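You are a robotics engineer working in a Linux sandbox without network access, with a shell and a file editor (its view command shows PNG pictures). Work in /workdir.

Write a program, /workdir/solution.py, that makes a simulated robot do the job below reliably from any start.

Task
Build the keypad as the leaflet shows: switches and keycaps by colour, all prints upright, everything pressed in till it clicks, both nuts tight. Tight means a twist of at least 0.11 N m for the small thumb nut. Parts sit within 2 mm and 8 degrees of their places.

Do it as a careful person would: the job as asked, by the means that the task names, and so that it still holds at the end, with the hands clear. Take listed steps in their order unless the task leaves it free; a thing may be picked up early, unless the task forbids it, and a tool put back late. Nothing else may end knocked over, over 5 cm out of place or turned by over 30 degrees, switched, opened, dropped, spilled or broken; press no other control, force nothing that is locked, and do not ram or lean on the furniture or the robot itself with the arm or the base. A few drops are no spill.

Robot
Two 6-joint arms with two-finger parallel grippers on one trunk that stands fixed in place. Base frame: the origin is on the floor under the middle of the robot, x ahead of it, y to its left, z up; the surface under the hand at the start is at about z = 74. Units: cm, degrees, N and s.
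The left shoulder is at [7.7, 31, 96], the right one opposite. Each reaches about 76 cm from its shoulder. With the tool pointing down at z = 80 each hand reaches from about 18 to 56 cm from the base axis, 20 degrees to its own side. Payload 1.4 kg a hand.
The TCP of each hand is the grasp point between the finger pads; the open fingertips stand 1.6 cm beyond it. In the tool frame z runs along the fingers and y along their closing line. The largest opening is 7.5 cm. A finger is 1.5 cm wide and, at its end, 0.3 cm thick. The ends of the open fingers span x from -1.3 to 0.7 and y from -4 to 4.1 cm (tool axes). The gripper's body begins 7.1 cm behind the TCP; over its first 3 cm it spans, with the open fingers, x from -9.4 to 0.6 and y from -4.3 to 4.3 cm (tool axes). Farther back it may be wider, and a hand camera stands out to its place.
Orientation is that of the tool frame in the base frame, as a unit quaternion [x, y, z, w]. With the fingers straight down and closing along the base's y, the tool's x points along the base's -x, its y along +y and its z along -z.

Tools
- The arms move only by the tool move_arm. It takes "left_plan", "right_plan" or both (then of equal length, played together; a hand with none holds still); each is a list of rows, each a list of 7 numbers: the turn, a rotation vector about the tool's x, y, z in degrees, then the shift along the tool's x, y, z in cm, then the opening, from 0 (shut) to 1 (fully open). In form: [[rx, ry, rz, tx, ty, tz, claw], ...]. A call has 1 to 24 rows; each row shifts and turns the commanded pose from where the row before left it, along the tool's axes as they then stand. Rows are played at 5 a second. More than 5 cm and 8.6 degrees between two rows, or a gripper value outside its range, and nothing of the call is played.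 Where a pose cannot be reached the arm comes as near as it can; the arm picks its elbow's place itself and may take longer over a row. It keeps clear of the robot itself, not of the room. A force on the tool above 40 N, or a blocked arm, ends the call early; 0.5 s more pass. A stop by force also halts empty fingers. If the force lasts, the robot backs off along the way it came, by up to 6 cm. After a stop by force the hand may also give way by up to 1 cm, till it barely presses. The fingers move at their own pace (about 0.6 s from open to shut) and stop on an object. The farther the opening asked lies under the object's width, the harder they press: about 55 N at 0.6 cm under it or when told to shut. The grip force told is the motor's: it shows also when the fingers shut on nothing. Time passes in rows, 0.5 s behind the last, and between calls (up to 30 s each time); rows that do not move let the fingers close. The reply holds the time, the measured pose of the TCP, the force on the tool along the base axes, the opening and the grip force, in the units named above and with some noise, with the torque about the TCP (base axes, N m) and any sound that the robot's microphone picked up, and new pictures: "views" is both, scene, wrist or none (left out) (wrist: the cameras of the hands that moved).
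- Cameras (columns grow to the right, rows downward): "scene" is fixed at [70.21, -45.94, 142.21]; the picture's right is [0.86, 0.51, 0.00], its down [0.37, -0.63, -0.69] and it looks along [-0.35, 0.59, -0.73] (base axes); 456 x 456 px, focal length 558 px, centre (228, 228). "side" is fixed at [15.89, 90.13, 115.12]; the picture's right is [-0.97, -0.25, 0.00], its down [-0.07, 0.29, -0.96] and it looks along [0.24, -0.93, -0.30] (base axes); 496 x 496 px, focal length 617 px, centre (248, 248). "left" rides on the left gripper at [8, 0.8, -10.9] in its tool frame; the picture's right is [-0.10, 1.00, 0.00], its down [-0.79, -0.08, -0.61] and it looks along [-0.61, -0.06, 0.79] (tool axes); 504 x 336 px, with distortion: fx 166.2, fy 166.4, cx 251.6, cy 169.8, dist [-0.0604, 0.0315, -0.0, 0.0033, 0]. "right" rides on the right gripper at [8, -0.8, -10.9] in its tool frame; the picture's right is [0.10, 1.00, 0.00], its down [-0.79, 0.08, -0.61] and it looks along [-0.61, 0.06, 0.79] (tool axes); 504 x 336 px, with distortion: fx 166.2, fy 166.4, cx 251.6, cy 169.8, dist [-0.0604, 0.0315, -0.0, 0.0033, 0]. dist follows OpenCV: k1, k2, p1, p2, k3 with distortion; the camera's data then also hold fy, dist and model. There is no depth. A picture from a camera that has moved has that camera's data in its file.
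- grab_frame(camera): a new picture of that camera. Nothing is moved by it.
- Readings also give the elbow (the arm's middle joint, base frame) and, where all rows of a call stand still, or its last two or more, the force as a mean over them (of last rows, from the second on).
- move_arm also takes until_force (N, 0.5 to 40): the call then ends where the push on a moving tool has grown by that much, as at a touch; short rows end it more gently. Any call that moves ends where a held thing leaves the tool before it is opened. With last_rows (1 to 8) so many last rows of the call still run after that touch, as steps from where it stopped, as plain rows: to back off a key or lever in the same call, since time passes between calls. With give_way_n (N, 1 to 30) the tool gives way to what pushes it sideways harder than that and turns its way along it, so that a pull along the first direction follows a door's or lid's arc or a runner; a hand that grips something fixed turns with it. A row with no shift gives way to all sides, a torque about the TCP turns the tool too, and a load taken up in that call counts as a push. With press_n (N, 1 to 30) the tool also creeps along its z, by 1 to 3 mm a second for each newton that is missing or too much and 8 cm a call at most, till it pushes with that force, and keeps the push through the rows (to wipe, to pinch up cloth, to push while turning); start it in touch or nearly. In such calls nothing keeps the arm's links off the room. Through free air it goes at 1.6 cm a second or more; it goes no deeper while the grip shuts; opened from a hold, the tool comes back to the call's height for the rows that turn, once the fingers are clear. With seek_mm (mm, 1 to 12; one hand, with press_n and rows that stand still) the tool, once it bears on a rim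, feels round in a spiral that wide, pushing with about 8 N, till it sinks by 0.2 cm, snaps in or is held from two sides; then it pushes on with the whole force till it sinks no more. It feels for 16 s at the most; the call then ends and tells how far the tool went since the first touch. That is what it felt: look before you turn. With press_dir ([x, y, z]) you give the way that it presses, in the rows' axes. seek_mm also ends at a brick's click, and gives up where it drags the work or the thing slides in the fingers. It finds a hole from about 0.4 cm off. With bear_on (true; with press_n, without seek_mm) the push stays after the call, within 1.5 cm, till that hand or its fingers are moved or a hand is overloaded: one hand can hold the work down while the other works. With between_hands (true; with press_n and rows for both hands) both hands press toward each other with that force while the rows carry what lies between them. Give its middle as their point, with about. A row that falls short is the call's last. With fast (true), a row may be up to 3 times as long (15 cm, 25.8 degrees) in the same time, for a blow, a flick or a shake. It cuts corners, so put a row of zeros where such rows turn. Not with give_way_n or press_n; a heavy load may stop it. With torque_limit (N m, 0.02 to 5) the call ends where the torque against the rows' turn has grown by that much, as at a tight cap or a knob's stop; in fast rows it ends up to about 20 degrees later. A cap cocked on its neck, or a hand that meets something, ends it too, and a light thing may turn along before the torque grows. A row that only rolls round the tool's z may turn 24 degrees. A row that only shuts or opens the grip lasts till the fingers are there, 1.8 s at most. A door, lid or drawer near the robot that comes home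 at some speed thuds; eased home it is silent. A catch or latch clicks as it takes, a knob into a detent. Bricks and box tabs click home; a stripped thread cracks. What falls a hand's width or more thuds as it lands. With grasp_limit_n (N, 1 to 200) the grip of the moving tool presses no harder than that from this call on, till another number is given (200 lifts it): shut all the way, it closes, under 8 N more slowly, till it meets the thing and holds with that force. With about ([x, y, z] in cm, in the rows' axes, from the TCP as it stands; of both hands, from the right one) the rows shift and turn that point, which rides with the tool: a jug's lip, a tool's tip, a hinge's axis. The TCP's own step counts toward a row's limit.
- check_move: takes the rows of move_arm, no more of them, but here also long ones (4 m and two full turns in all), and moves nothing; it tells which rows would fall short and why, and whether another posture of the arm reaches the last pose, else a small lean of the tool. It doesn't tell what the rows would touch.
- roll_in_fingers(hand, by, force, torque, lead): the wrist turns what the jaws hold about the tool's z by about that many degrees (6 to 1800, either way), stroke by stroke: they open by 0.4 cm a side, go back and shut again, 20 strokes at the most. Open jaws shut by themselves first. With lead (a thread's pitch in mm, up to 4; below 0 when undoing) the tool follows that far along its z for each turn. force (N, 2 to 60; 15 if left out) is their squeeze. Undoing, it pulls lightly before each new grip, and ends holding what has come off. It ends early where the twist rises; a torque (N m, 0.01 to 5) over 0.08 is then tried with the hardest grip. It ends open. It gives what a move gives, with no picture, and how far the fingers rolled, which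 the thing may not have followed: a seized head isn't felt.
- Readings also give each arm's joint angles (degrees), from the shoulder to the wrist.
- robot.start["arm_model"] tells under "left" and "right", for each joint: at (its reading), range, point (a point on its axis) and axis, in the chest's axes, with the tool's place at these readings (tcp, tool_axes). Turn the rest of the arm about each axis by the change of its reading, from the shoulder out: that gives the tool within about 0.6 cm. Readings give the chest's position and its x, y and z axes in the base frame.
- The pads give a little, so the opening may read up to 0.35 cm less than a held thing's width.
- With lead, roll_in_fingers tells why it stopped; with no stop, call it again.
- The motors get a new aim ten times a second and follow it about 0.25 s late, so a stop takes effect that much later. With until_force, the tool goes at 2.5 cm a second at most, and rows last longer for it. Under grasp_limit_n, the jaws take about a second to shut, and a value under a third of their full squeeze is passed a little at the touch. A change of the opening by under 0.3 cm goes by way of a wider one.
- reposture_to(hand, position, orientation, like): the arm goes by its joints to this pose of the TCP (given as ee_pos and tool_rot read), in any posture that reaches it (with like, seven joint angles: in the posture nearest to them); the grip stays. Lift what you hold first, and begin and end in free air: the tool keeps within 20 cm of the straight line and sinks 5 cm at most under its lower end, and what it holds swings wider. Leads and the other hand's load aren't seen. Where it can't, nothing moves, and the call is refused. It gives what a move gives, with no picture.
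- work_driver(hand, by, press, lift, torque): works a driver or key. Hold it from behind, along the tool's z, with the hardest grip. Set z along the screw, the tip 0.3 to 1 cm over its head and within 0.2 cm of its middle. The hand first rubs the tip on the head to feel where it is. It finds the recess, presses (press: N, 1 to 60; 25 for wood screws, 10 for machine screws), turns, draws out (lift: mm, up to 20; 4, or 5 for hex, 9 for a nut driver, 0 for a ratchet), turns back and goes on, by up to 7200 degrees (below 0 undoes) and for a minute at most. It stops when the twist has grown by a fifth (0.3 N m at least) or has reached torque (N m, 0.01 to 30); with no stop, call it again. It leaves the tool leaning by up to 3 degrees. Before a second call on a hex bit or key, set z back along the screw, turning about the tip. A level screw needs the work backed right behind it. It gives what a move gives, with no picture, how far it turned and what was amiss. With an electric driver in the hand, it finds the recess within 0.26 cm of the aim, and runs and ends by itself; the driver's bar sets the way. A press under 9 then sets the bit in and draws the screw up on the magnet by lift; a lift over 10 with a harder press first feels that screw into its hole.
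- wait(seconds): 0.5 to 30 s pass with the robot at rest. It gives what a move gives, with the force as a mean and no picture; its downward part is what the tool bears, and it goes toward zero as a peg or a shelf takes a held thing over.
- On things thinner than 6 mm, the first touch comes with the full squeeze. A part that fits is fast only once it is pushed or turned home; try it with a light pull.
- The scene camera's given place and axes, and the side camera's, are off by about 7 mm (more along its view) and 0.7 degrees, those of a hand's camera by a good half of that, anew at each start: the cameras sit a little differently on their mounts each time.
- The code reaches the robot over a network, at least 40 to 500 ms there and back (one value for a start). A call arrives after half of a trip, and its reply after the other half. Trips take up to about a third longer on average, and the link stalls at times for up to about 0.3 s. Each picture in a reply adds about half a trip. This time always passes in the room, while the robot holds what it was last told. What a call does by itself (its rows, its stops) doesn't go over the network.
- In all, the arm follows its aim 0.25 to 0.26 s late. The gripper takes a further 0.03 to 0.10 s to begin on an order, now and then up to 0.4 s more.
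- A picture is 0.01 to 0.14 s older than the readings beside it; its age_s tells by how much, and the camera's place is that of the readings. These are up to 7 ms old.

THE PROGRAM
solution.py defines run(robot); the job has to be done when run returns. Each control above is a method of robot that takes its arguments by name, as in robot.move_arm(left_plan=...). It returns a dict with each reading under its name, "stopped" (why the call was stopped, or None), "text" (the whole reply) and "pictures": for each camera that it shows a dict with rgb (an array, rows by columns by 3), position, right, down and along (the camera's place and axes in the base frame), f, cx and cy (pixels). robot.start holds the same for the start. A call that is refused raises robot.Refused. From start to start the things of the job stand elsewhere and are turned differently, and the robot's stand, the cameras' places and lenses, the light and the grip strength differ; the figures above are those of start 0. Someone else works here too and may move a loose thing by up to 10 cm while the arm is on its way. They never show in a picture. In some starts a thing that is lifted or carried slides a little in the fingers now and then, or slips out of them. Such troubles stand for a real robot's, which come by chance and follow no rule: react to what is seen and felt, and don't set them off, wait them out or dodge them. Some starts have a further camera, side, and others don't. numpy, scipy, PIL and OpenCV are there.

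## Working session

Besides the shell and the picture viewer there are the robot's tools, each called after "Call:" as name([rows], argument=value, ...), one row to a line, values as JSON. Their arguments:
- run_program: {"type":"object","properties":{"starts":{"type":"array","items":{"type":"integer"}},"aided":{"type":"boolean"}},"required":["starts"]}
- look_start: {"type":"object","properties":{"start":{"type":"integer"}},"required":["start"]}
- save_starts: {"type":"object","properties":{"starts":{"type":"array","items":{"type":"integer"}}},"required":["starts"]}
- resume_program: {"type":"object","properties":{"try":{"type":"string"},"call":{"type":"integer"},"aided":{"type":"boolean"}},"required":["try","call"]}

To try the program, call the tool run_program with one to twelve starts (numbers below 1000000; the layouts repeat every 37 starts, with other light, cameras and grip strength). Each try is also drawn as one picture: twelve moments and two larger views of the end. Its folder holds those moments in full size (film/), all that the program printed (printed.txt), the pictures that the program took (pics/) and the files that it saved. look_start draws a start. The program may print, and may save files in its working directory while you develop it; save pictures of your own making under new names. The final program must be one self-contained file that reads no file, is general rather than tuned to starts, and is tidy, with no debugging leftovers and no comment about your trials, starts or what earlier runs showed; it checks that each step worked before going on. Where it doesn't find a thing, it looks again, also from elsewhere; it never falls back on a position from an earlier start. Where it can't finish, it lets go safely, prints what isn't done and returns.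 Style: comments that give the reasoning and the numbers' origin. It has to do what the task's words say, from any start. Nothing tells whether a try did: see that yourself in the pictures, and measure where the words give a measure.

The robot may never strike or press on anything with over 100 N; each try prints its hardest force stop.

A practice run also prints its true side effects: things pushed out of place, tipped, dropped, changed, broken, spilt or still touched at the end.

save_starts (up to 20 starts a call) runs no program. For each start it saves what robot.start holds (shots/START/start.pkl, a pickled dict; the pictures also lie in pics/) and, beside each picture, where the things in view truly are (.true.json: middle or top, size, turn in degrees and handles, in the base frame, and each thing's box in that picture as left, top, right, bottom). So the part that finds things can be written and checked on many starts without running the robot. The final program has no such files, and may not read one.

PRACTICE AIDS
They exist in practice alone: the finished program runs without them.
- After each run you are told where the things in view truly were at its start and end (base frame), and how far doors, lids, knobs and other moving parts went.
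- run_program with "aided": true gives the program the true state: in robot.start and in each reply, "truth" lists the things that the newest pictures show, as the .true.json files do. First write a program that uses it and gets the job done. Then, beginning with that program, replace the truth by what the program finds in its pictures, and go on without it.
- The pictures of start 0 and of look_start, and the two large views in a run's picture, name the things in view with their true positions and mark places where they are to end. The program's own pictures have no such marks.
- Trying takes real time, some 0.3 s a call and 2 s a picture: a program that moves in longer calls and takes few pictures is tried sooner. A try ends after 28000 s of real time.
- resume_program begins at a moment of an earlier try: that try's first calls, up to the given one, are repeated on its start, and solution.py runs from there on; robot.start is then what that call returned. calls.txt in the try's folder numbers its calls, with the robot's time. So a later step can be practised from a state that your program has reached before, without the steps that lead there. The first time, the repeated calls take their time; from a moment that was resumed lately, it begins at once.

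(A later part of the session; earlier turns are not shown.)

```bash
cd /workdir; ls; wc -l src/*.py exp/*.py; cat exp/x1.py; cat exp/dev.py
```

```text
__pycache__
build.sh
exp
pics
runs
shots
solution.py
src
src_v1
start0
tools
v
   106 src/a_geom.py
    88 src/b_shapes.py
    93 src/c_parts.py
   151 src/d_shot.py
   266 src/e_arm.py
   205 src/f_world.py
   204 src/fa_find.py
    68 src/fb_terrain.py
   180 src/g_plan.py
   204 src/h_bench.py
   540 src/i_job.py
    16 exp/b1.py
    50 exp/base.py
    34 exp/d1.py
    16 exp/dbg.py
    38 exp/dev.py
    19 exp/e1.py
    28 exp/e2.py
    28 exp/e3.py
     2 exp/k1.py
     2 exp/k2.py
    23 exp/kin.py
    80 exp/p0.py
    20 exp/p1.py
    18 exp/p2.py
    18 exp/p3.py
    36 exp/p4.py
    19 exp/p5.py
    19 exp/p6.py
    71 exp/p7.py
    17 exp/p7a.py
    81 exp/p8.py
    32 exp/p9.py
    22 exp/q1.py
    72 exp/x1.py
  2866 total
LIMIT=3100
def linger(job,arm,tag):
    if job.hold and job.hold.thing.kind in('board','plate','nut') or not job.verbose: return
    a=heard(arm); p=arm.tool.p; arm.follow([],12 if job.verbose>1 else 0) if job.verbose>1 else None
    say('     ..',tag,'F',arm.force,'at',job.pad.pose.inv()(arm.tool.p),'in the step:',a,'| waiting:',heard(arm) if job.verbose>1 else '')
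def test(job,name,f):
    say('TEST',name,clock(job))
    try: f()
    except (Trouble,NotFound) as e:
        say('  test failed',e); job.recover()
def put(job,kind,colour,place): job.attempt(kind,colour,place)
def truth_of(job,arm,words):
    job.look(arm,job.pad); T=arm.robot.truth; B=[t for t in T if t['name']=='keypad base'][0]; B=standing(*B['centre'][:2],B['yaw'])
    say('  TRUE',[(t['name'],B.inv()(t['centre'])[:2].round(1).tolist(),round(t['foot_top_z'][0]-74,2),round(wrap(t['yaw']-B.yaw)),t['tilt']) for t in T if words in t['name']],'base',B.p[:2],round(B.yaw))
def side_push(job,part):
    arm=part.grasp.arm; pose=job.pad.pose*part.seat; tool=part.grasp.at(pose); way=job.pad.pose.R[:,1]
    job.travel(arm,tool.raised(2.5).moved(-1.7*way)); arm.grip(0); job.look(arm,job.pad)
    tool=part.grasp.at(job.pad.pose*part.seat).raised(0.35).moved(-1.7*way); job.lower(arm,tool); pops=job.ear.pops
    for k in range(16):
        arm.shift(0.3*way,pace=1); say('   push',k,'moved',float((arm.tool.p-tool.p)@way),'lag',float((arm.aim.p-arm.read.p)@way),'F',float(arm.force@way),heard(arm))
        if job.ear.pops>pops or (arm.tool.p-tool.p)@way>1.3: break
    arm.glide(arm.joints,2); arm.shift(-0.8*way,pace=1); arm.rise(2.5); truth_of(job,arm,part.thing.colour+' key')
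def pull(job,part):
    arm=part.grasp.arm; job.travel(arm,part.grasp.at(job.pad.pose*part.seat).raised(2.5),2.7); job.look(arm,job.pad)
    tool=part.grasp.at(job.pad.pose*part.seat).raised(0.15); job.lower(arm,tool); arm.grip(0,grasp_limit_n=200); say('   gripped',arm.opening,heard(arm)); q=arm.joints.copy(); pops=job.ear.pops; z=arm.tool.p[2]
    for f in range(2,22,2):
        arm.glide(q+arm.lead(q,-f),1,1); say('   pull',f,'rose',float(arm.tool.p[2]-z),'F',arm.force,heard(arm))
        if arm.tool.p[2]-z>0.35: break
    truth_of(job,arm,part.thing.colour+' key'); snaps=job.ear.snaps
    for f in(3,8,14,22,30):
        arm.glide(q+arm.lead(q,f),3,1); say('   push back',f,'rose',float(arm.tool.p[2]-z),'F',arm.force,heard(arm))
        if job.ear.snaps>snaps: break
    arm.ease(); arm.grip(2.7); arm.rise(2.5); truth_of(job,arm,part.thing.colour+' key')
    if job.ear.snaps==snaps: job.poke(part)
press_in=Job.press_in
def press_cap(self,rim,snaps):
    if self.hold.thing.kind!='cap': return press_in(self,rim,snaps)
    if START%2==0: return rim-self.hold.arm.tool.p[2]>0.12
    ok=press_in(self,rim,snaps)
    if ok and self.ear.snaps==snaps:
        self.hold.arm.press(rim-0.3,13); say('   press 13',self.hold.arm.force,heard(self.hold.arm))
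    return ok
Job.press_in=press_cap
def build(job):
    job.verbose=0; job.survey()
    for s in STEPS[:4]: put(job,*s)
    job.verbose=2
    for s in STEPS[4:6]: put(job,*s)
    job.verbose=1
    def mend():
        for part in job.seated[::-1]:
            if job.loose: job.poke(part)
    test(job,'mend',mend)
    if job.loose:
        def rework():
            for place in STUDS: job.slacken(place)
            say('  slack',clock(job)); mend(); say('  mended',clock(job))
            for place in STUDS: job.screw(place,2000); say('  tight',clock(job))
            mend()
        test(job,'rework',rework)
    say('MODULES',clock(job)); job.ear.snaps+=job.loose
    for s in STEPS[6:9]: put(job,*s)
    for s in STEPS[12:15]:
        put(job,*s)
    say('KEYS',clock(job))
    caps={p.thing.colour:p for p in job.seated if p.thing.kind=='cap'}
    if 'yellow' in caps:
        pops=job.ear.pops; test(job,'side push',lambda:side_push(job,caps['yellow']))
        if job.ear.pops>pops: test(job,'poke',lambda:job.poke(caps['yellow']))
    if 'blue' in caps: test(job,'pull',lambda:pull(job,caps['blue']))
    say('END',clock(job))
Job.build=build
LIMIT=3000
class TimeUp(BaseException): pass
def linger(job,arm,tag): pass
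class Counted:
    def __init__(s,r): s.r=r; s.n=0; s.start=r.start; s.Refused=r.Refused; s.truth=r.start.get('truth'); s.time=0
    def __getattr__(s,k):
        f=getattr(s.r,k)
        def g(**kw):
            if time.time()-T0>LIMIT: raise TimeUp()
            rep=f(**kw); s.n+=1; s.time=rep.get('time_s',s.time)
            if rep.get('truth'): s.truth=rep['truth']
            x=[l for l in rep['text'].split('\n') if not l.startswith(('left_','right_','time','chest','truth','stops so'))and l and l not in('taken','every row is in reach') and 'joints allow' not in l]
            if x: open('texts.txt','a').write(f"{s.n} {s.time} {k} {x}"[:600]+'\n')
            if rep.get('stopped') or k!='check_move' and 'out of reach' in rep['text']: say('  !!',s.n,x)
            return rep
        return g
SHOTS=[]; TAPS=[]; T0=time.time(); START=int(os.getcwd().split('start')[-1]) if 'start' in os.getcwd() else 0
def clock(job): r=job.arms[0].robot; return f'[n {r.n} t {r.time:.0f} real {time.time()-T0:.0f} cpu {time.process_time():.0f} loose {job.loose}]'
def heard(arm): return ' '.join(l for l in arm.reply['text'].split('\n') if 'heard' in l)
def P2(P): return (P.p.copy(),P.R.copy())
def keep(job,shot,fits):
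    a=shot.arm; h=getattr(job,'hold',None)
    SHOTS.append(dict(n=a.robot.n,arm=a.name,png=cv2.imencode('.png',shot.rgb.astype(np.uint8))[1],pose=P2(shot.pose),mount=P2(a.mount),read=P2(shot.read),joints=shot.joints,slip=shot.slip,errors=a.errors.copy(),table=a.table_colour,
        opening=shot.opening,focal=shot.focal,centre=shot.centre,lens=shot.lens,things=[(t.kind,t.colour,*P2(t.pose),t.votes.copy(),[round(f.share,2) for s,u,f in fits if u is t and s is shot]) for t in job.world.things],
        hold=h and (h.thing.kind,h.thing.colour,*P2(h.pose)),placed=list(PLACED),truth=a.robot.truth))
    if len(SHOTS)%10==0: dump(job)
PLACED=[]
def dump(job):
    pickle.dump(dict(shots=SHOTS,taps=TAPS,bound=job.terrain.bound,model={k:job.arms[0].robot.start[k] for k in('arm_model','chest position','chest axes')}),open('dev.pkl','wb'))
def after(job,arm,thing,seat):
    if thing: PLACED.append((thing.kind,thing.colour,*P2(seat)))
    if not arm.robot.truth: return
    job.look(arm,job.pad); T=arm.robot.truth; B=[t for t in T if t['name']=='keypad base']
    if B:
        B=standing(*B[0]['centre'][:2],B[0]['yaw']); rel=[(t['name'],B.inv()(t['centre'])[:2].round(1).tolist(),round(t['foot_top_z'][0]-74,2),round(wrap(t['yaw']-B.yaw)),t['tilt']) for t in T[1:] if norm(B.inv()(t['centre'])[:2]-seat.p[:2])<1 and (thing is None and 'nut' in t['name'] or thing and kind_of(t['name'])==thing.kind)]
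        say('  TRUTH',rel,'base',B.p[:2],round(B.yaw))
SKIP=lambda kind,colour:False
def skip(job,kind,colour): return SKIP(kind,colour)
```

```bash
cd /workdir; cat src/i_job.py
```

```text
# ---------------------------------------------------------------- the job

# The leaflet's steps: what goes where.
STEPS = [('board', 'green', (0, 0)), ('plate', 'white', (0, 0)), *[('nut', 'brass', place) for place in STUDS],
         ('display', 'navy', WINDOWS['display']), ('controller', 'purple', WINDOWS['controller']),
         *[(kind, colour, place) for kind in ('switch', 'cap') for colour, place in zip(KEY_COLOURS, KEYS)],
         *[('knob', 'black', place) for place in SHAFTS]]


SINK = 0.1              # cm by which the soft arm reads too low under the push of a tap


class Hold:
    """A part in a hand. `pose` is the part's, print upright, in tool axes."""

    def __init__(self, grasp, thing, pose):
        self.grasp, self.arm, self.thing, self.pose = grasp, grasp.arm, thing, pose
        self.spec = SPECS[thing.kind]

    @property
    def firm(self):
        return -0.45 < self.arm.opening - self.grasp.width < 0.2    # the pads give by up to 0.35 cm

    @property
    def corners(self):
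        return self.pose(self.thing.shape.corners())

    def fit(self, shot):
        """The part's pose in a picture. The pads fix all but its place between them and its turn about
        their closing line; a wide fit is believed only if it explains clearly more. A small part's
        size tells too little of its distance, so its height in the jaws is left to be felt."""
        shot = copy.copy(shot)
        shot.pose = self.arm.mount
        if self.thing.kind not in LONG_PARTS:
            near, wide = [0.02, 0.015, 0.03, 0.3, 0.05, 0.03], [0.04, 0.12, 0.05, 0.4, 0.06, 0.03]
        else:
            near = [0.02, 0.04, 0.03, 0.3, 0.05, 0.12]
            wide = [0.15, 0.15, 0.1, 0.4, 0.3, 0.4] if self.grasp.rough else [0.04, 0.12, 0.05, 0.4, 0.06, 0.3]
        best, pads = Fit([shot], self.thing.shape, self.pose, near, 4.5), Pose([0, 0, TIP - 0.3])
        first = best  #D
        for swing in (0, -10, 10, -20, 20, -30, 30):
            if not swing or best.share < 0.55:
                fit = Fit([shot], self.thing.shape, pads * Pose(R=about_y(swing)) * pads.inv() * self.pose, wide, 9)
                if fit.count > 1.2 * best.count + 5:
                    best = fit
        d = best.pose.minus(self.pose); say('  in hand', 'WIDE' if best is not first else '', float(first.share), float(best.share), best.count, np.degrees(d[:3]), d[3:])  #D
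        return best


class Hole:
    """What is known of where a hole truly is, as odds for its offset from where the pictures put it."""

    OFFSETS = np.moveaxis(np.mgrid[-0.45:0.46:0.025, -0.45:0.46:0.025], 0, -1)

    def __init__(self, play):
        far = np.linalg.norm(self.OFFSETS, axis=2)
        self.play, self.odds = play, np.exp(-0.5 * (far / 0.08) ** 2) + 0.05 * np.exp(-0.5 * (far / 0.2) ** 2)

    def missed(self, offset):
        self.odds *= 1 - 0.8 * np.exp(-(np.linalg.norm(self.OFFSETS - offset[:2], axis=2) / self.play) ** 4)

    def found(self, offset):
        self.odds = np.exp(-0.5 * (np.linalg.norm(self.OFFSETS - offset[:2], axis=2) / 0.1) ** 2)

    @property
    def best(self):
        """Where to aim, as taps scatter by 0.07 cm."""
        odds = ndimage.gaussian_filter(self.odds, 0.07 / 0.025)
        return np.r_[self.OFFSETS[np.unravel_index(np.argmax(odds), odds.shape)], 0]


class Tapper:
    """Taps a held part on the rim of its hole. Only the shoulder's joint lifts and drops it: the others
    stay put by their friction, so the taps land within a millimetre of each other."""

    def __init__(self, hold, goal):
        """goal: the tool's pose with the part over the hole, at the rim's height."""
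        self.hold, self.arm, self.goal, self.target = hold, hold.arm, goal, None
        self.arm.move(goal.raised(0.7), pace=1)
        self.command = self.arm.reach(goal)
        self.drop = np.eye(6)[1] / -self.arm.chain.forward(self.command)[1][5, 1]     # degrees for 1 cm down

    def tap(self, aim):
        """Tap at an offset from the goal. Returns the offset at which the tool has landed."""
        arm, target = self.arm, self.goal.moved(aim)
        # 0.5 cm up and 0.6 cm down, each with the joint's friction on top.
        up, down = -0.5 * self.drop - 0.7 * np.eye(6)[1], 0.6 * self.drop + 0.8 * np.eye(6)[1]
        lifted = self.command + up
        if self.target and norm((target.p - self.target.p)[:2]) < 0.3:
            miss = 0.4 * self.target.minus(arm.tool) + target.minus(self.target)
            self.command = self.command + arm.correction(miss * [1, 1, 1, 1, 1, 0])
        else:
            for gain in (0.9, 0.6):     # a long step is measured in the air
                arm.play([self.command + up] * 2)
                miss = target.minus(arm.tool)
                if norm(miss[3:5]) > 2:
                    raise Trouble(f'something holds the {self.hold.thing.name} back')
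                self.command = self.command + gain * arm.correction(miss)
        self.target = target
        if not arm.play([lifted, *np.linspace(self.command + up, self.command + down, 4)]) or not self.hold.firm:
            raise Trouble(f'the {self.hold.thing.name} has slipped')
        return arm.tool.p - self.goal.p

    def follow_ray(self, height):
        """A part that touches too high or too low lies elsewhere on the camera's line of sight."""
        ray = self.goal.R @ (self.hold.pose.p - self.arm.mount.p)
        shift = ray / ray[2] * height
        self.goal, self.hold.pose = self.goal.moved(shift), self.hold.pose.moved(-shift @ self.goal.R)
        self.command = self.command - height * self.drop


# A part with a catch, once it is on the keypad: its seat, and the grasp that put it there.
Seated = namedtuple('Seated', 'thing seat grasp')


class Job(Bench):

    def __init__(self, robot):
        super().__init__(robot)
        self.hold, self.todo, self.seated = None, list(STEPS), []

    @property
    def loose(self):
        """How many of the parts on the keypad are not held by their catch."""
        return len(self.seated) - self.ear.snaps + self.ear.pops

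    def build(self):
        self.survey()
        for kind, colour, place in STEPS:
            if skip(self, kind, colour): continue  #D
            self.attempt(kind, colour, place)
            self.todo.pop(0)

    def attempt(self, kind, colour, place):
        try:
            self.install(kind, colour, Pose([*place, SPECS[kind].seat]))
            if kind == 'nut' and not skip(self, 'screw', colour):
                self.screw(place)
        except (Trouble, NotFound) as trouble:
            say('GAVE UP', kind, colour, trouble)
            print('GAVE UP', kind, colour)
            if kind in LONG_PARTS: raise

    def install(self, kind, colour, seat):
        """Bring one part to its seat on the keypad, trying anew after whatever goes wrong."""
        for _ in range(8):
            try:
                self.find('base', None, self.pad.pose.p)
                target = self.pad.pose * seat
                thing = self.find(kind, colour, target.p)
                say('PART', thing.name, ps(thing.pose), 'votes', thing.votes, clock(self))  #D
                grasp, pose, final = Planner(self, thing).plan(target)
                turned_seat = self.pad.pose.inv() * pose
                self.pick(thing, grasp)
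                if final:
                    return self.insert(turned_seat)
                self.set_down(pose)
            except Trouble as trouble:
                say('  TROUBLE', trouble, clock(self))  #D
                reason = trouble
                self.recover()
        raise Trouble(f'the {colour} {kind} would not go in: {reason}')

    def recover(self):
        """Get the hand into free air, and put back on the table what it still holds."""
        arm, hold = self.busy, self.hold
        if arm and arm.tool.p[2] < CRUISE - 3:
            arm.shift([0, 0, 2.5], pace=1)
        if hold and arm.opening > 0.3:
            spot = Planner(self, hold.thing).spot(hold.grasp)
            with suppress(Trouble):
                self.set_down(spot or hold.thing.upright)
        if self.hold:
            self.wanted.append((hold.thing.kind, hold.thing.colour))
            self.clues[:0] = [arm.tool.p, hold.thing.pose.p]
            self.hold = None

    def lower(self, arm, goal):
        """Bring the fingers down to a pose. Friction holds the joints back, so the miss is taken out step by
        step. It would take a centimetre of command to turn them round, so from too low they come anew."""
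        offset = np.zeros(6)
        for k in range(5):
            start = arm.chain.forward(arm.reach(goal))[0].nudged(offset)
            arm.follow(between(arm.aim, start.raised(1.5), 2) + [start.raised(0.6)])
            for gain in (0.8, 0.7, 0.7, 0.7, 0.7):
                miss = goal.minus(arm.tool)
                if gain < 0.8 and miss[5] > -0.08 - 0.02 * k:
                    break
                arm.shift(miss * [1, 1, 1, 1, 1, gain], pace=1)
            miss = goal.minus(arm.tool)
            say('  lowered', k, np.degrees(miss[:3]), miss[3:])  #D
            if miss[5] < -0.5:
                raise Trouble('a finger stands on something')
            if miss[5] < 0.1 + 0.03 * k and norm(miss[3:5]) < 0.22 + 0.04 * k:
                return
            offset += (arm.aim.minus(start) + 0.5 * miss) * [1, 1, 1, 1, 1, 0] + np.eye(6)[5] * max(0, miss[5])
        raise Trouble('the fingers do not come to their place')

    def pick(self, thing, grasp):
        arm, planned = grasp.arm, thing.upright
        thing.failures.append(grasp.key)
        self.travel(arm, grasp.at(planned).raised(HOVER), grasp.opening)
        shot, shown = self.look(arm, thing)
        if not (grasp.blind(planned) or self.confirm(thing, shot, shown)):
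            raise Trouble(f'the {thing.name} is not where it was')
        if norm(thing.upright.minus(planned)[:3]) > 0.5:
            thing.failures.pop()
            raise Trouble(f'the print of the {thing.name} points another way')
        goal = grasp.at(thing.upright)
        on_table = goal(hand_points(grasp.opening))[:, 2].min() < TABLE + 0.1
        self.lower(arm, goal.raised(0.3 * on_table))
        if on_table:
            arm.press(goal.p[2], 3)
        # The jaws centre the part and line it up with their pads.
        seen, usual = arm.tool.inv() * thing.upright, grasp.tool.inv()
        hold = Hold(grasp, thing, Pose([seen.p[0], usual.p[1], seen.p[2]], usual.R))
        arm.grip(0, grasp_limit_n=200)
        say('  grip', arm.opening, 'table' if on_table else '', 'off', seen.p - usual.p, 'F', arm.force)  #D
        if not hold.firm:
            arm.grip(grasp.opening)
            thing.sure = False
            raise Trouble(f'the jaws did not close on the {thing.name} as they should')
        self.hold = hold
        self.world.drop(thing)
        self.wanted.remove((thing.kind, thing.colour))
        arm.move(goal.raised(HOVER), pace=1.5)
        if grasp.blind(planned):
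            self.travel(arm, goal.moved([9, 0, 5]), load=hold.corners)
        self.check_hold(self.look(arm, load=self.load)[0])
        if thing.kind in LONG_PARTS:
            self.covered.append(thing.pose.p)   # it may have lain on other parts
        thing.failures.pop()

    @property
    def load(self):
        """The held part, as something that hides others."""
        return self.hold.thing.shape.hiding().at(self.hold.arm.tool * self.hold.pose)

    def check_hold(self, shot):
        """Measure the held part in a picture that has the bare table behind it."""
        hold = self.hold
        fit = hold.fit(shot) if hold.firm else None
        shown = fit and fit.share > 0.42
        if shown:
            hold.pose = fit.pose
        if not shown or np.degrees(norm(hold.pose.minus(hold.grasp.tool.inv())[:3])) > 12:
            raise Trouble(f'the {hold.thing.name} has slipped')

    def carry(self, pose):
        """Take the held part to a pose."""
        self.travel(self.hold.arm, pose * self.hold.pose.inv(), load=self.hold.corners)
        if not self.hold.firm:
            raise Trouble(f'the {self.hold.thing.name} has slipped')

    def let_go(self):
        arm = self.hold.arm
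        linger(self, arm, 'pressed')  #D
        arm.ease()
        linger(self, arm, 'eased')  #D
        arm.grip(self.hold.grasp.width + 0.9)
        linger(self, arm, 'opened')  #D
        arm.rise(HOVER)
        self.hold = None

    def put_back(self, thing, pose):
        """List a part among those that lie about again."""
        thing.pose, thing.votes, thing.failures = pose, np.roll(thing.votes, -np.argmax(thing.votes)), []
        self.wanted.append((thing.kind, thing.colour))
        self.world.add(thing)

    def set_down(self, pose):
        hold, arm = self.hold, self.hold.arm
        goal = pose * hold.pose.inv()
        if not arm.solve(goal.raised(HOVER))[0]:
            goal = hold.grasp.at(pose)      # the table will turn a part that hangs askew back
        self.travel(arm, goal.raised(HOVER), load=hold.corners)
        arm.move(goal.raised(0.5), pace=1.5)
        arm.press(goal.p[2], 2.5)
        left = arm.tool * hold.pose
        say('  set down', ps(left), clock(self))  #D
        self.let_go()
        self.put_back(hold.thing, standing(*left.p[:2], left.yaw, pose.p[2]))

    def insert(self, seat):
        """Put the held part into its seat, which is given in the keypad's axes."""
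        hold, arm, spec = self.hold, self.hold.arm, self.hold.spec
        long, hole = hold.thing.kind in LONG_PARTS, Hole(spec.play)
        rim = seat.raised(spec.rim - spec.seat)
        aside, rounds = long, 0
        while rounds < 3:
            if aside:
                self.carry(self.beside(rim, long))
                self.check_hold(self.look_at_pad())
            self.carry(self.pad.pose * rim.raised(1.2))
            if not long:
                shot = self.look_at_pad()
                if not aside and norm(hold.fit(shot).pose.p - hold.pose.p) > 0.15:
                    aside = True
                    continue
            if self.feel(rim, hole):
                return self.finish(seat)
            arm.rise(2)
            aside, rounds = True, rounds + 1
        raise Trouble(f'the {hold.thing.name} finds no hole')

    def beside(self, pose, whole):
        """A pose for the held part beside the keypad, where it hides none of it and has the bare table
        behind it. With `whole`, the camera is to have both ends of the keypad in its picture."""
        arm, tool = self.hold.arm, pose * self.hold.pose.inv()
        across = 7.5 * np.sign(self.pad.pose.inv()(arm.shoulder)[1]) - pose.p[1]
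        tools = [arm.leant(self.pad.pose * tool.moved([along * np.sign(tool.R[0, 0]), across, 2.5])) for along in (0, 2, 4, 6)]
        ends = self.pad.pose(np.array([(-8.9, 0, 2), (8.9, 0, 2)]))
        best = tools[0]
        for further in tools[1:] if whole else ():
            seen = (best * arm.mount).inv()(ends)
            if min(seen[:, 1] / seen[:, 2]) > -0.9 or not (arm.solve(further)[0] and self.allows(arm, further)):
                break
            best = further
        return best * self.hold.pose

    def look_at_pad(self):
        shot, shown = self.look(self.hold.arm, self.pad, self.load)
        say('  pad', ps(self.pad.pose), shot.long.get('base'), 'slip', np.degrees(shot.slip[:3]), shot.slip[3:], clock(self))  #D
        if not shown:
            self.world.drop(self.pad)
            self.clues.insert(0, self.pad.pose.p)
            raise Trouble('the keypad is not where it was')
        return shot

    def feel(self, rim, hole):
        """Tap the held part about till it goes in. rim: its pose on the hole's rim, in the keypad's axes."""
        hold, kind, snaps = self.hold, self.hold.thing.kind, self.ear.snaps
        long, step = kind in LONG_PARTS, 0.11 if kind == 'cap' else 0.15        # a cap sinks by 0.19 cm only
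        # The fit of a held long part is 0.1 cm off along the line of sight, as measured against the studs.
        tapper = Tapper(hold, self.pad.pose * rim * hold.pose.inv() * Pose([0.1 * long, 0, 0]))
        # A first tap is meant to miss, and tells the rim's height. If it lands low it may have hit all the
        # same, and a second one follows. A cap goes to the side where it has no neighbour yet.
        misses = list(np.array([(0, -0.35, 0), (0.35, 0, 0)])[::-1 if kind == 'cap' else 1] @ self.pad.pose.R.T)
        level, landings = -0.45, []
        for _ in range(14):
            landed = tapper.tap(misses[0] if misses else hole.best)
            say('   ref' if misses else '   tap', 'aim', (tapper.target.p - tapper.goal.p)[:2], 'at', landed, 'F', float(hold.arm.force[2]), heard(hold.arm))  #D
            TAPS.append((hold.thing.name, hold.arm.name, tapper.goal.p, tapper.goal.R, hold.arm.tool.minus(tapper.goal), self.pad.pose.R, bool(misses) and not landings, hold.pose.p, hold.arm.mount.p))  #D
            if landed[2] < level - step and self.press_in(tapper.goal.p[2] + level, snaps):
                TAPS.append('in')  #D
                return True
            if not misses:
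                hole.missed(landed)
                continue
            landings.append(landed)
            misses = misses[1:] if landed[2] < -SINK - step else []
            if not misses:
                low, level = min(landings, key=lambda p: p[2]), max(p[2] for p in landings)
                if low[2] < level - step:
                    hole.found(low)
                elif long:
                    level = min(level, 0.3)
                else:
                    height = np.clip(level + SINK, -0.4, 0.4)
                    tapper.follow_ray(height)
                    level -= height
        return False

    def press_in(self, rim, snaps):
        """Press lightly. The part is in if it clicks, or if the tool gets most of the way down from the rim."""
        arm, depth = self.hold.arm, self.hold.spec.rim - self.hold.spec.seat
        arm.press(max(rim - depth, arm.tool.p[2] - 1), 6)
        say('   press sunk', float(rim - arm.tool.p[2]), 'of', depth, 'F', arm.force, heard(arm))  #D
        return self.ear.snaps > snaps or rim - arm.tool.p[2] > 0.6 * depth

    def finish(self, seat):
        """Let go of a part that is in, see that it is home, and make it one with the keypad."""
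        thing, arm, grasp = self.hold.thing, self.hold.arm, self.hold.grasp
        d = (arm.tool * self.hold.pose).minus(self.pad.pose * seat); say('  IN', thing.name, arm.name, 'residual', d[3:] @ arm.tool.R, d[3:] @ self.pad.pose.R, clock(self))  #D
        felt = self.pad.pose.inv()((arm.tool * self.hold.pose).p)
        self.let_go()
        shape = thing.shape.at(seat)
        if thing.kind in LONG_PARTS:
            self.check_level(arm, thing, seat)
            self.pad.colour = thing.colour
            self.pad.shape = shape + (self.pad.shape if thing.kind == 'board' else self.pad.shape.hiding())
        else:
            self.pad.shape += shape.hiding()
            if thing.kind != 'nut':
                self.seated.append(Seated(thing, seat, grasp))
                if self.loose:
                    self.poke(self.seated[-1], felt - seat.p)
        after(self, arm, thing, seat)  #D

    def poke(self, part, offset=None):
        """Press on a part with the shut fingertips till it clicks. Out of the jaws it finds its own middle.
        offset: where the hand has just felt the part, from its seat."""
        arm, snaps = part.grasp.arm, self.ear.snaps

        def on_top():
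            pose = self.pad.pose * part.seat.moved(np.zeros(3) if offset is None else offset * [1, 1, 0])
            R, top = part.grasp.at(pose).R, pose([0, 0, part.thing.shape.corners()[:, 2].max()])
            return Pose(top - R @ [0.15 - np.clip(1.5 * R[2, 0], -0.35, 0.35), 0, TIP], R)      # by the tip's lower end
        if offset is None:
            self.travel(arm, arm.leant(on_top().raised(HOVER)))
            self.look(arm, self.pad)
        goal = on_top()
        arm.grip(0)
        self.lower(arm, goal.raised(0.6))
        for force in (8, 14, 20):
            arm.press(goal.p[2], force)
            say('   poke', force, part.thing.name, goal.minus(arm.tool)[3:], 'F', arm.force, heard(arm), clock(self))  #D
            if self.ear.snaps > snaps:
                break
        linger(self, arm, 'pressed')  #D
        arm.ease()
        linger(self, arm, 'eased')  #D
        arm.rise(HOVER)

    def check_level(self, arm, thing, seat):
        """Board and plate make no click, so a picture has to show that they are down on both studs.
        On a stud's tip they would be 1.3 cm higher there."""
        pose = self.pad.pose * seat
        shot = self.look(arm, load=thing.shape.hiding().at(pose))[0]
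        fits = [Fit([shot], thing.shape, pose * Pose([0, 0, 0.65 * abs(ends)], about_y(5 * ends)), [0.05, 0.1, 0.05, 0.4, 0.4, 0.5], 6)
                for ends in (0, -1, 1)]
        fit = max(fits, key=lambda fit: fit.count * (1.2 if fit is fits[0] else 1))
        studs = np.c_[STUDS, [0, 0]]
        off = fit.pose(studs) - pose(studs)
        say('  level', [f.count for f in fits], float(fit.share), off.ravel())  #D
        if fit.share < 0.3 or np.linalg.norm(off, axis=1).max() > 0.7:
            self.put_back(thing, fit.pose)
            raise Trouble(f'the {thing.name} does not lie flat on its studs')

    def stroke(self, nut):
        """The longest row of grasps, clockwise, through which one hand can turn a nut."""
        planner, rows = Planner(self, Thing('nut', nut, 'brass')), []
        planner.others = []
        for arm, lean in product(self.arms, (0, 8, 16, 24, 32)):
            ahead = round(arm.bearing(nut.p) - nut.yaw)
            grasps = [Grasp(arm, planner.spec.handle, ahead + heading, lean) for heading in range(120, -121, -8)]
            for fine, row in groupby(grasps, lambda grasp: planner.strain(grasp, nut) < 3.5):
                rows += [list(row)] if fine else []
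        for row in sorted(rows, key=lambda row: -len(row) / (1 + row[0].lean / 25)):
            for part in (row, row[len(row) // 3:], row[:-len(row) // 3]):
                tools = [grasp.at(nut) for grasp in (part[0], part[len(part) // 2], part[-1])]
                if len(part) > 4 and self.allows(part[0].arm, tools[0].raised(HOVER), *tools):
                    return part
        raise Trouble('no hand can turn the nut')

    def screw(self, place, turned=0):
        """Run a nut down its stud, stroke by stroke, and tighten it. turned: the degrees that it is down already."""
        seat = Pose([*place, 2.65])     # halfway down; the fingers keep this height throughout
        for _ in range(8):
            grasps = self.stroke(self.pad.pose * seat)
            arm, opening = grasps[0].arm, grasps[0].opening
            say('SCREW', arm.name, grasps[0].lean, len(grasps) * 8, clock(self))  #D
            self.travel(arm, grasps[0].at(self.pad.pose * seat).raised(HOVER), opening)
            self.look(arm, self.pad)
            # In motion the joints' friction no longer bears the arm, and it sags by 0.3 cm.
            nut, offset = self.pad.pose * seat, np.array([0, 0, 0.3])
            path = [arm.reach(grasp.at(nut)) for grasp in grasps]
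            free = [arm.chain.forward(joints)[0] for joints in path]
            pressing = [arm.chain.forward(joints + arm.lead(joints, 3))[0] for joints in path]
            self.lower(arm, grasps[0].at(nut))
            while turned < 4000:
                # The thread has 6 turns. For the first 5 a light grip, which slips at 0.12 N m, allows speed.
                gently = turned > 1800
                arm.grip(0, grasp_limit_n=200 if gently else 20)
                if abs(arm.opening - 1.5) > 0.3:
                    raise Trouble('the nut is not on its stud')
                poses = [pose.moved(offset) for pose in pressing]
                if gently:
                    poses = [half for a, b in zip(poses, poses[1:]) for half in (a.nudged(b.minus(a) / 2), b)]
                    if not arm.follow(poses, torque_limit=0.2):
                        break
                elif not arm.follow(poses, fast=True):
                    break
                turned += 8 * (len(grasps) - 1)
                miss = grasps[-1].at(nut).minus(arm.tool); say('   turned', turned, 'w', arm.opening, miss[3:], float(np.degrees(miss[2])), 'T', arm.reply[arm.name + '_torque'], heard(arm), clock(self))  #D
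                arm.claw = opening / FULL_OPENING
                arm.follow([free[-1].moved(offset)] * 2)
                arm.follow([pose.moved(offset) for pose in free[::-2] + free[:1]], fast=True)
                miss = grasps[0].at(nut).p - arm.tool.p
                say('   back', miss, 'offset', offset)  #D
                if norm(miss[:2]) > 0.45:
                    break       # a finger has brushed the shaft next to the nut: look again
                offset = np.clip(offset + 0.6 * miss, -0.6, 0.6)
                if abs(miss[2]) > 0.25:
                    arm.follow([free[0].moved(offset)])
            say('  stopped', turned, arm.reply['stopped'], 'T', arm.reply[arm.name + '_torque'], heard(arm), clock(self))  #D
            tight = 'torque' in str(arm.reply['stopped']) and self.twist(arm, nut, opening)
            arm.grip(opening)
            arm.rise(HOVER)
            after(self, arm, None, seat)  #D
            if tight:
                return
        raise Trouble('the nut does not get tight')

    def slacken(self, place):
        """Turn a nut back by a quarter turn, which frees the plate under it."""
        seat = Pose([*place, 2.65])
        grasps = self.stroke(self.pad.pose * seat)
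        arm, grasps = grasps[0].arm, grasps[max(0, len(grasps) // 2 - 6):][:12][::-1]
        self.travel(arm, grasps[0].at(self.pad.pose * seat).raised(HOVER), grasps[0].opening)
        self.look(arm, self.pad)
        path = [arm.reach(grasp.at(self.pad.pose * seat)) for grasp in grasps]
        self.lower(arm, grasps[0].at(self.pad.pose * seat))
        arm.grip(0, grasp_limit_n=200)
        arm.play([joints + arm.lead(joints, 5) for joints in path])
        arm.ease()
        arm.grip(grasps[0].opening)
        arm.rise(HOVER)
        after(self, arm, None, seat)  #D

    def twist(self, arm, nut, opening):
        """Take a new grip and twist slowly: a tight nut stops the wrist again at once."""
        start, axis = arm.aim, Pose(arm.aim(arm.tool.inv()(nut.p)))
        back = 16 if wrap(np.degrees(np.arctan2(-start.R[0, 1], start.R[1, 1])) - arm.bearing(start.p)) < 0 else 0
        turns = [axis * Pose(R=about_z(angle)) * axis.inv() * start for angle in range(back, back - 21, -2)]
        arm.grip(opening)
        arm.follow(turns[:1])
        arm.grip(0)
        arm.follow(turns, torque_limit=0.2)
        say('  twist', arm.reply['stopped'], 'T', arm.reply[arm.name + '_torque'], 'at', float(np.degrees(arm.read.minus(start)[2])), heard(arm))  #D
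        return 'torque' in str(arm.reply['stopped'])


def run(robot):
    robot = Counted(robot)  #D
    job = Job(robot)
    try:
        job.build()
    except (Trouble, NotFound) as trouble:
        print(f'Not finished: {trouble}. Still to do:', ', '.join(f'{colour} {kind}' for kind, colour, _ in job.todo))
    except TimeUp:  #D
        say('TIME UP'); print('TIME UP'); return  #D
    except Exception as error:  #D
        import traceback; say('CRASH', traceback.format_exc()); print('CRASH', repr(error)[:100])  #D
    finally:  #D
        dump(job)  #D
    if job.busy:
        job.park(job.busy)
```

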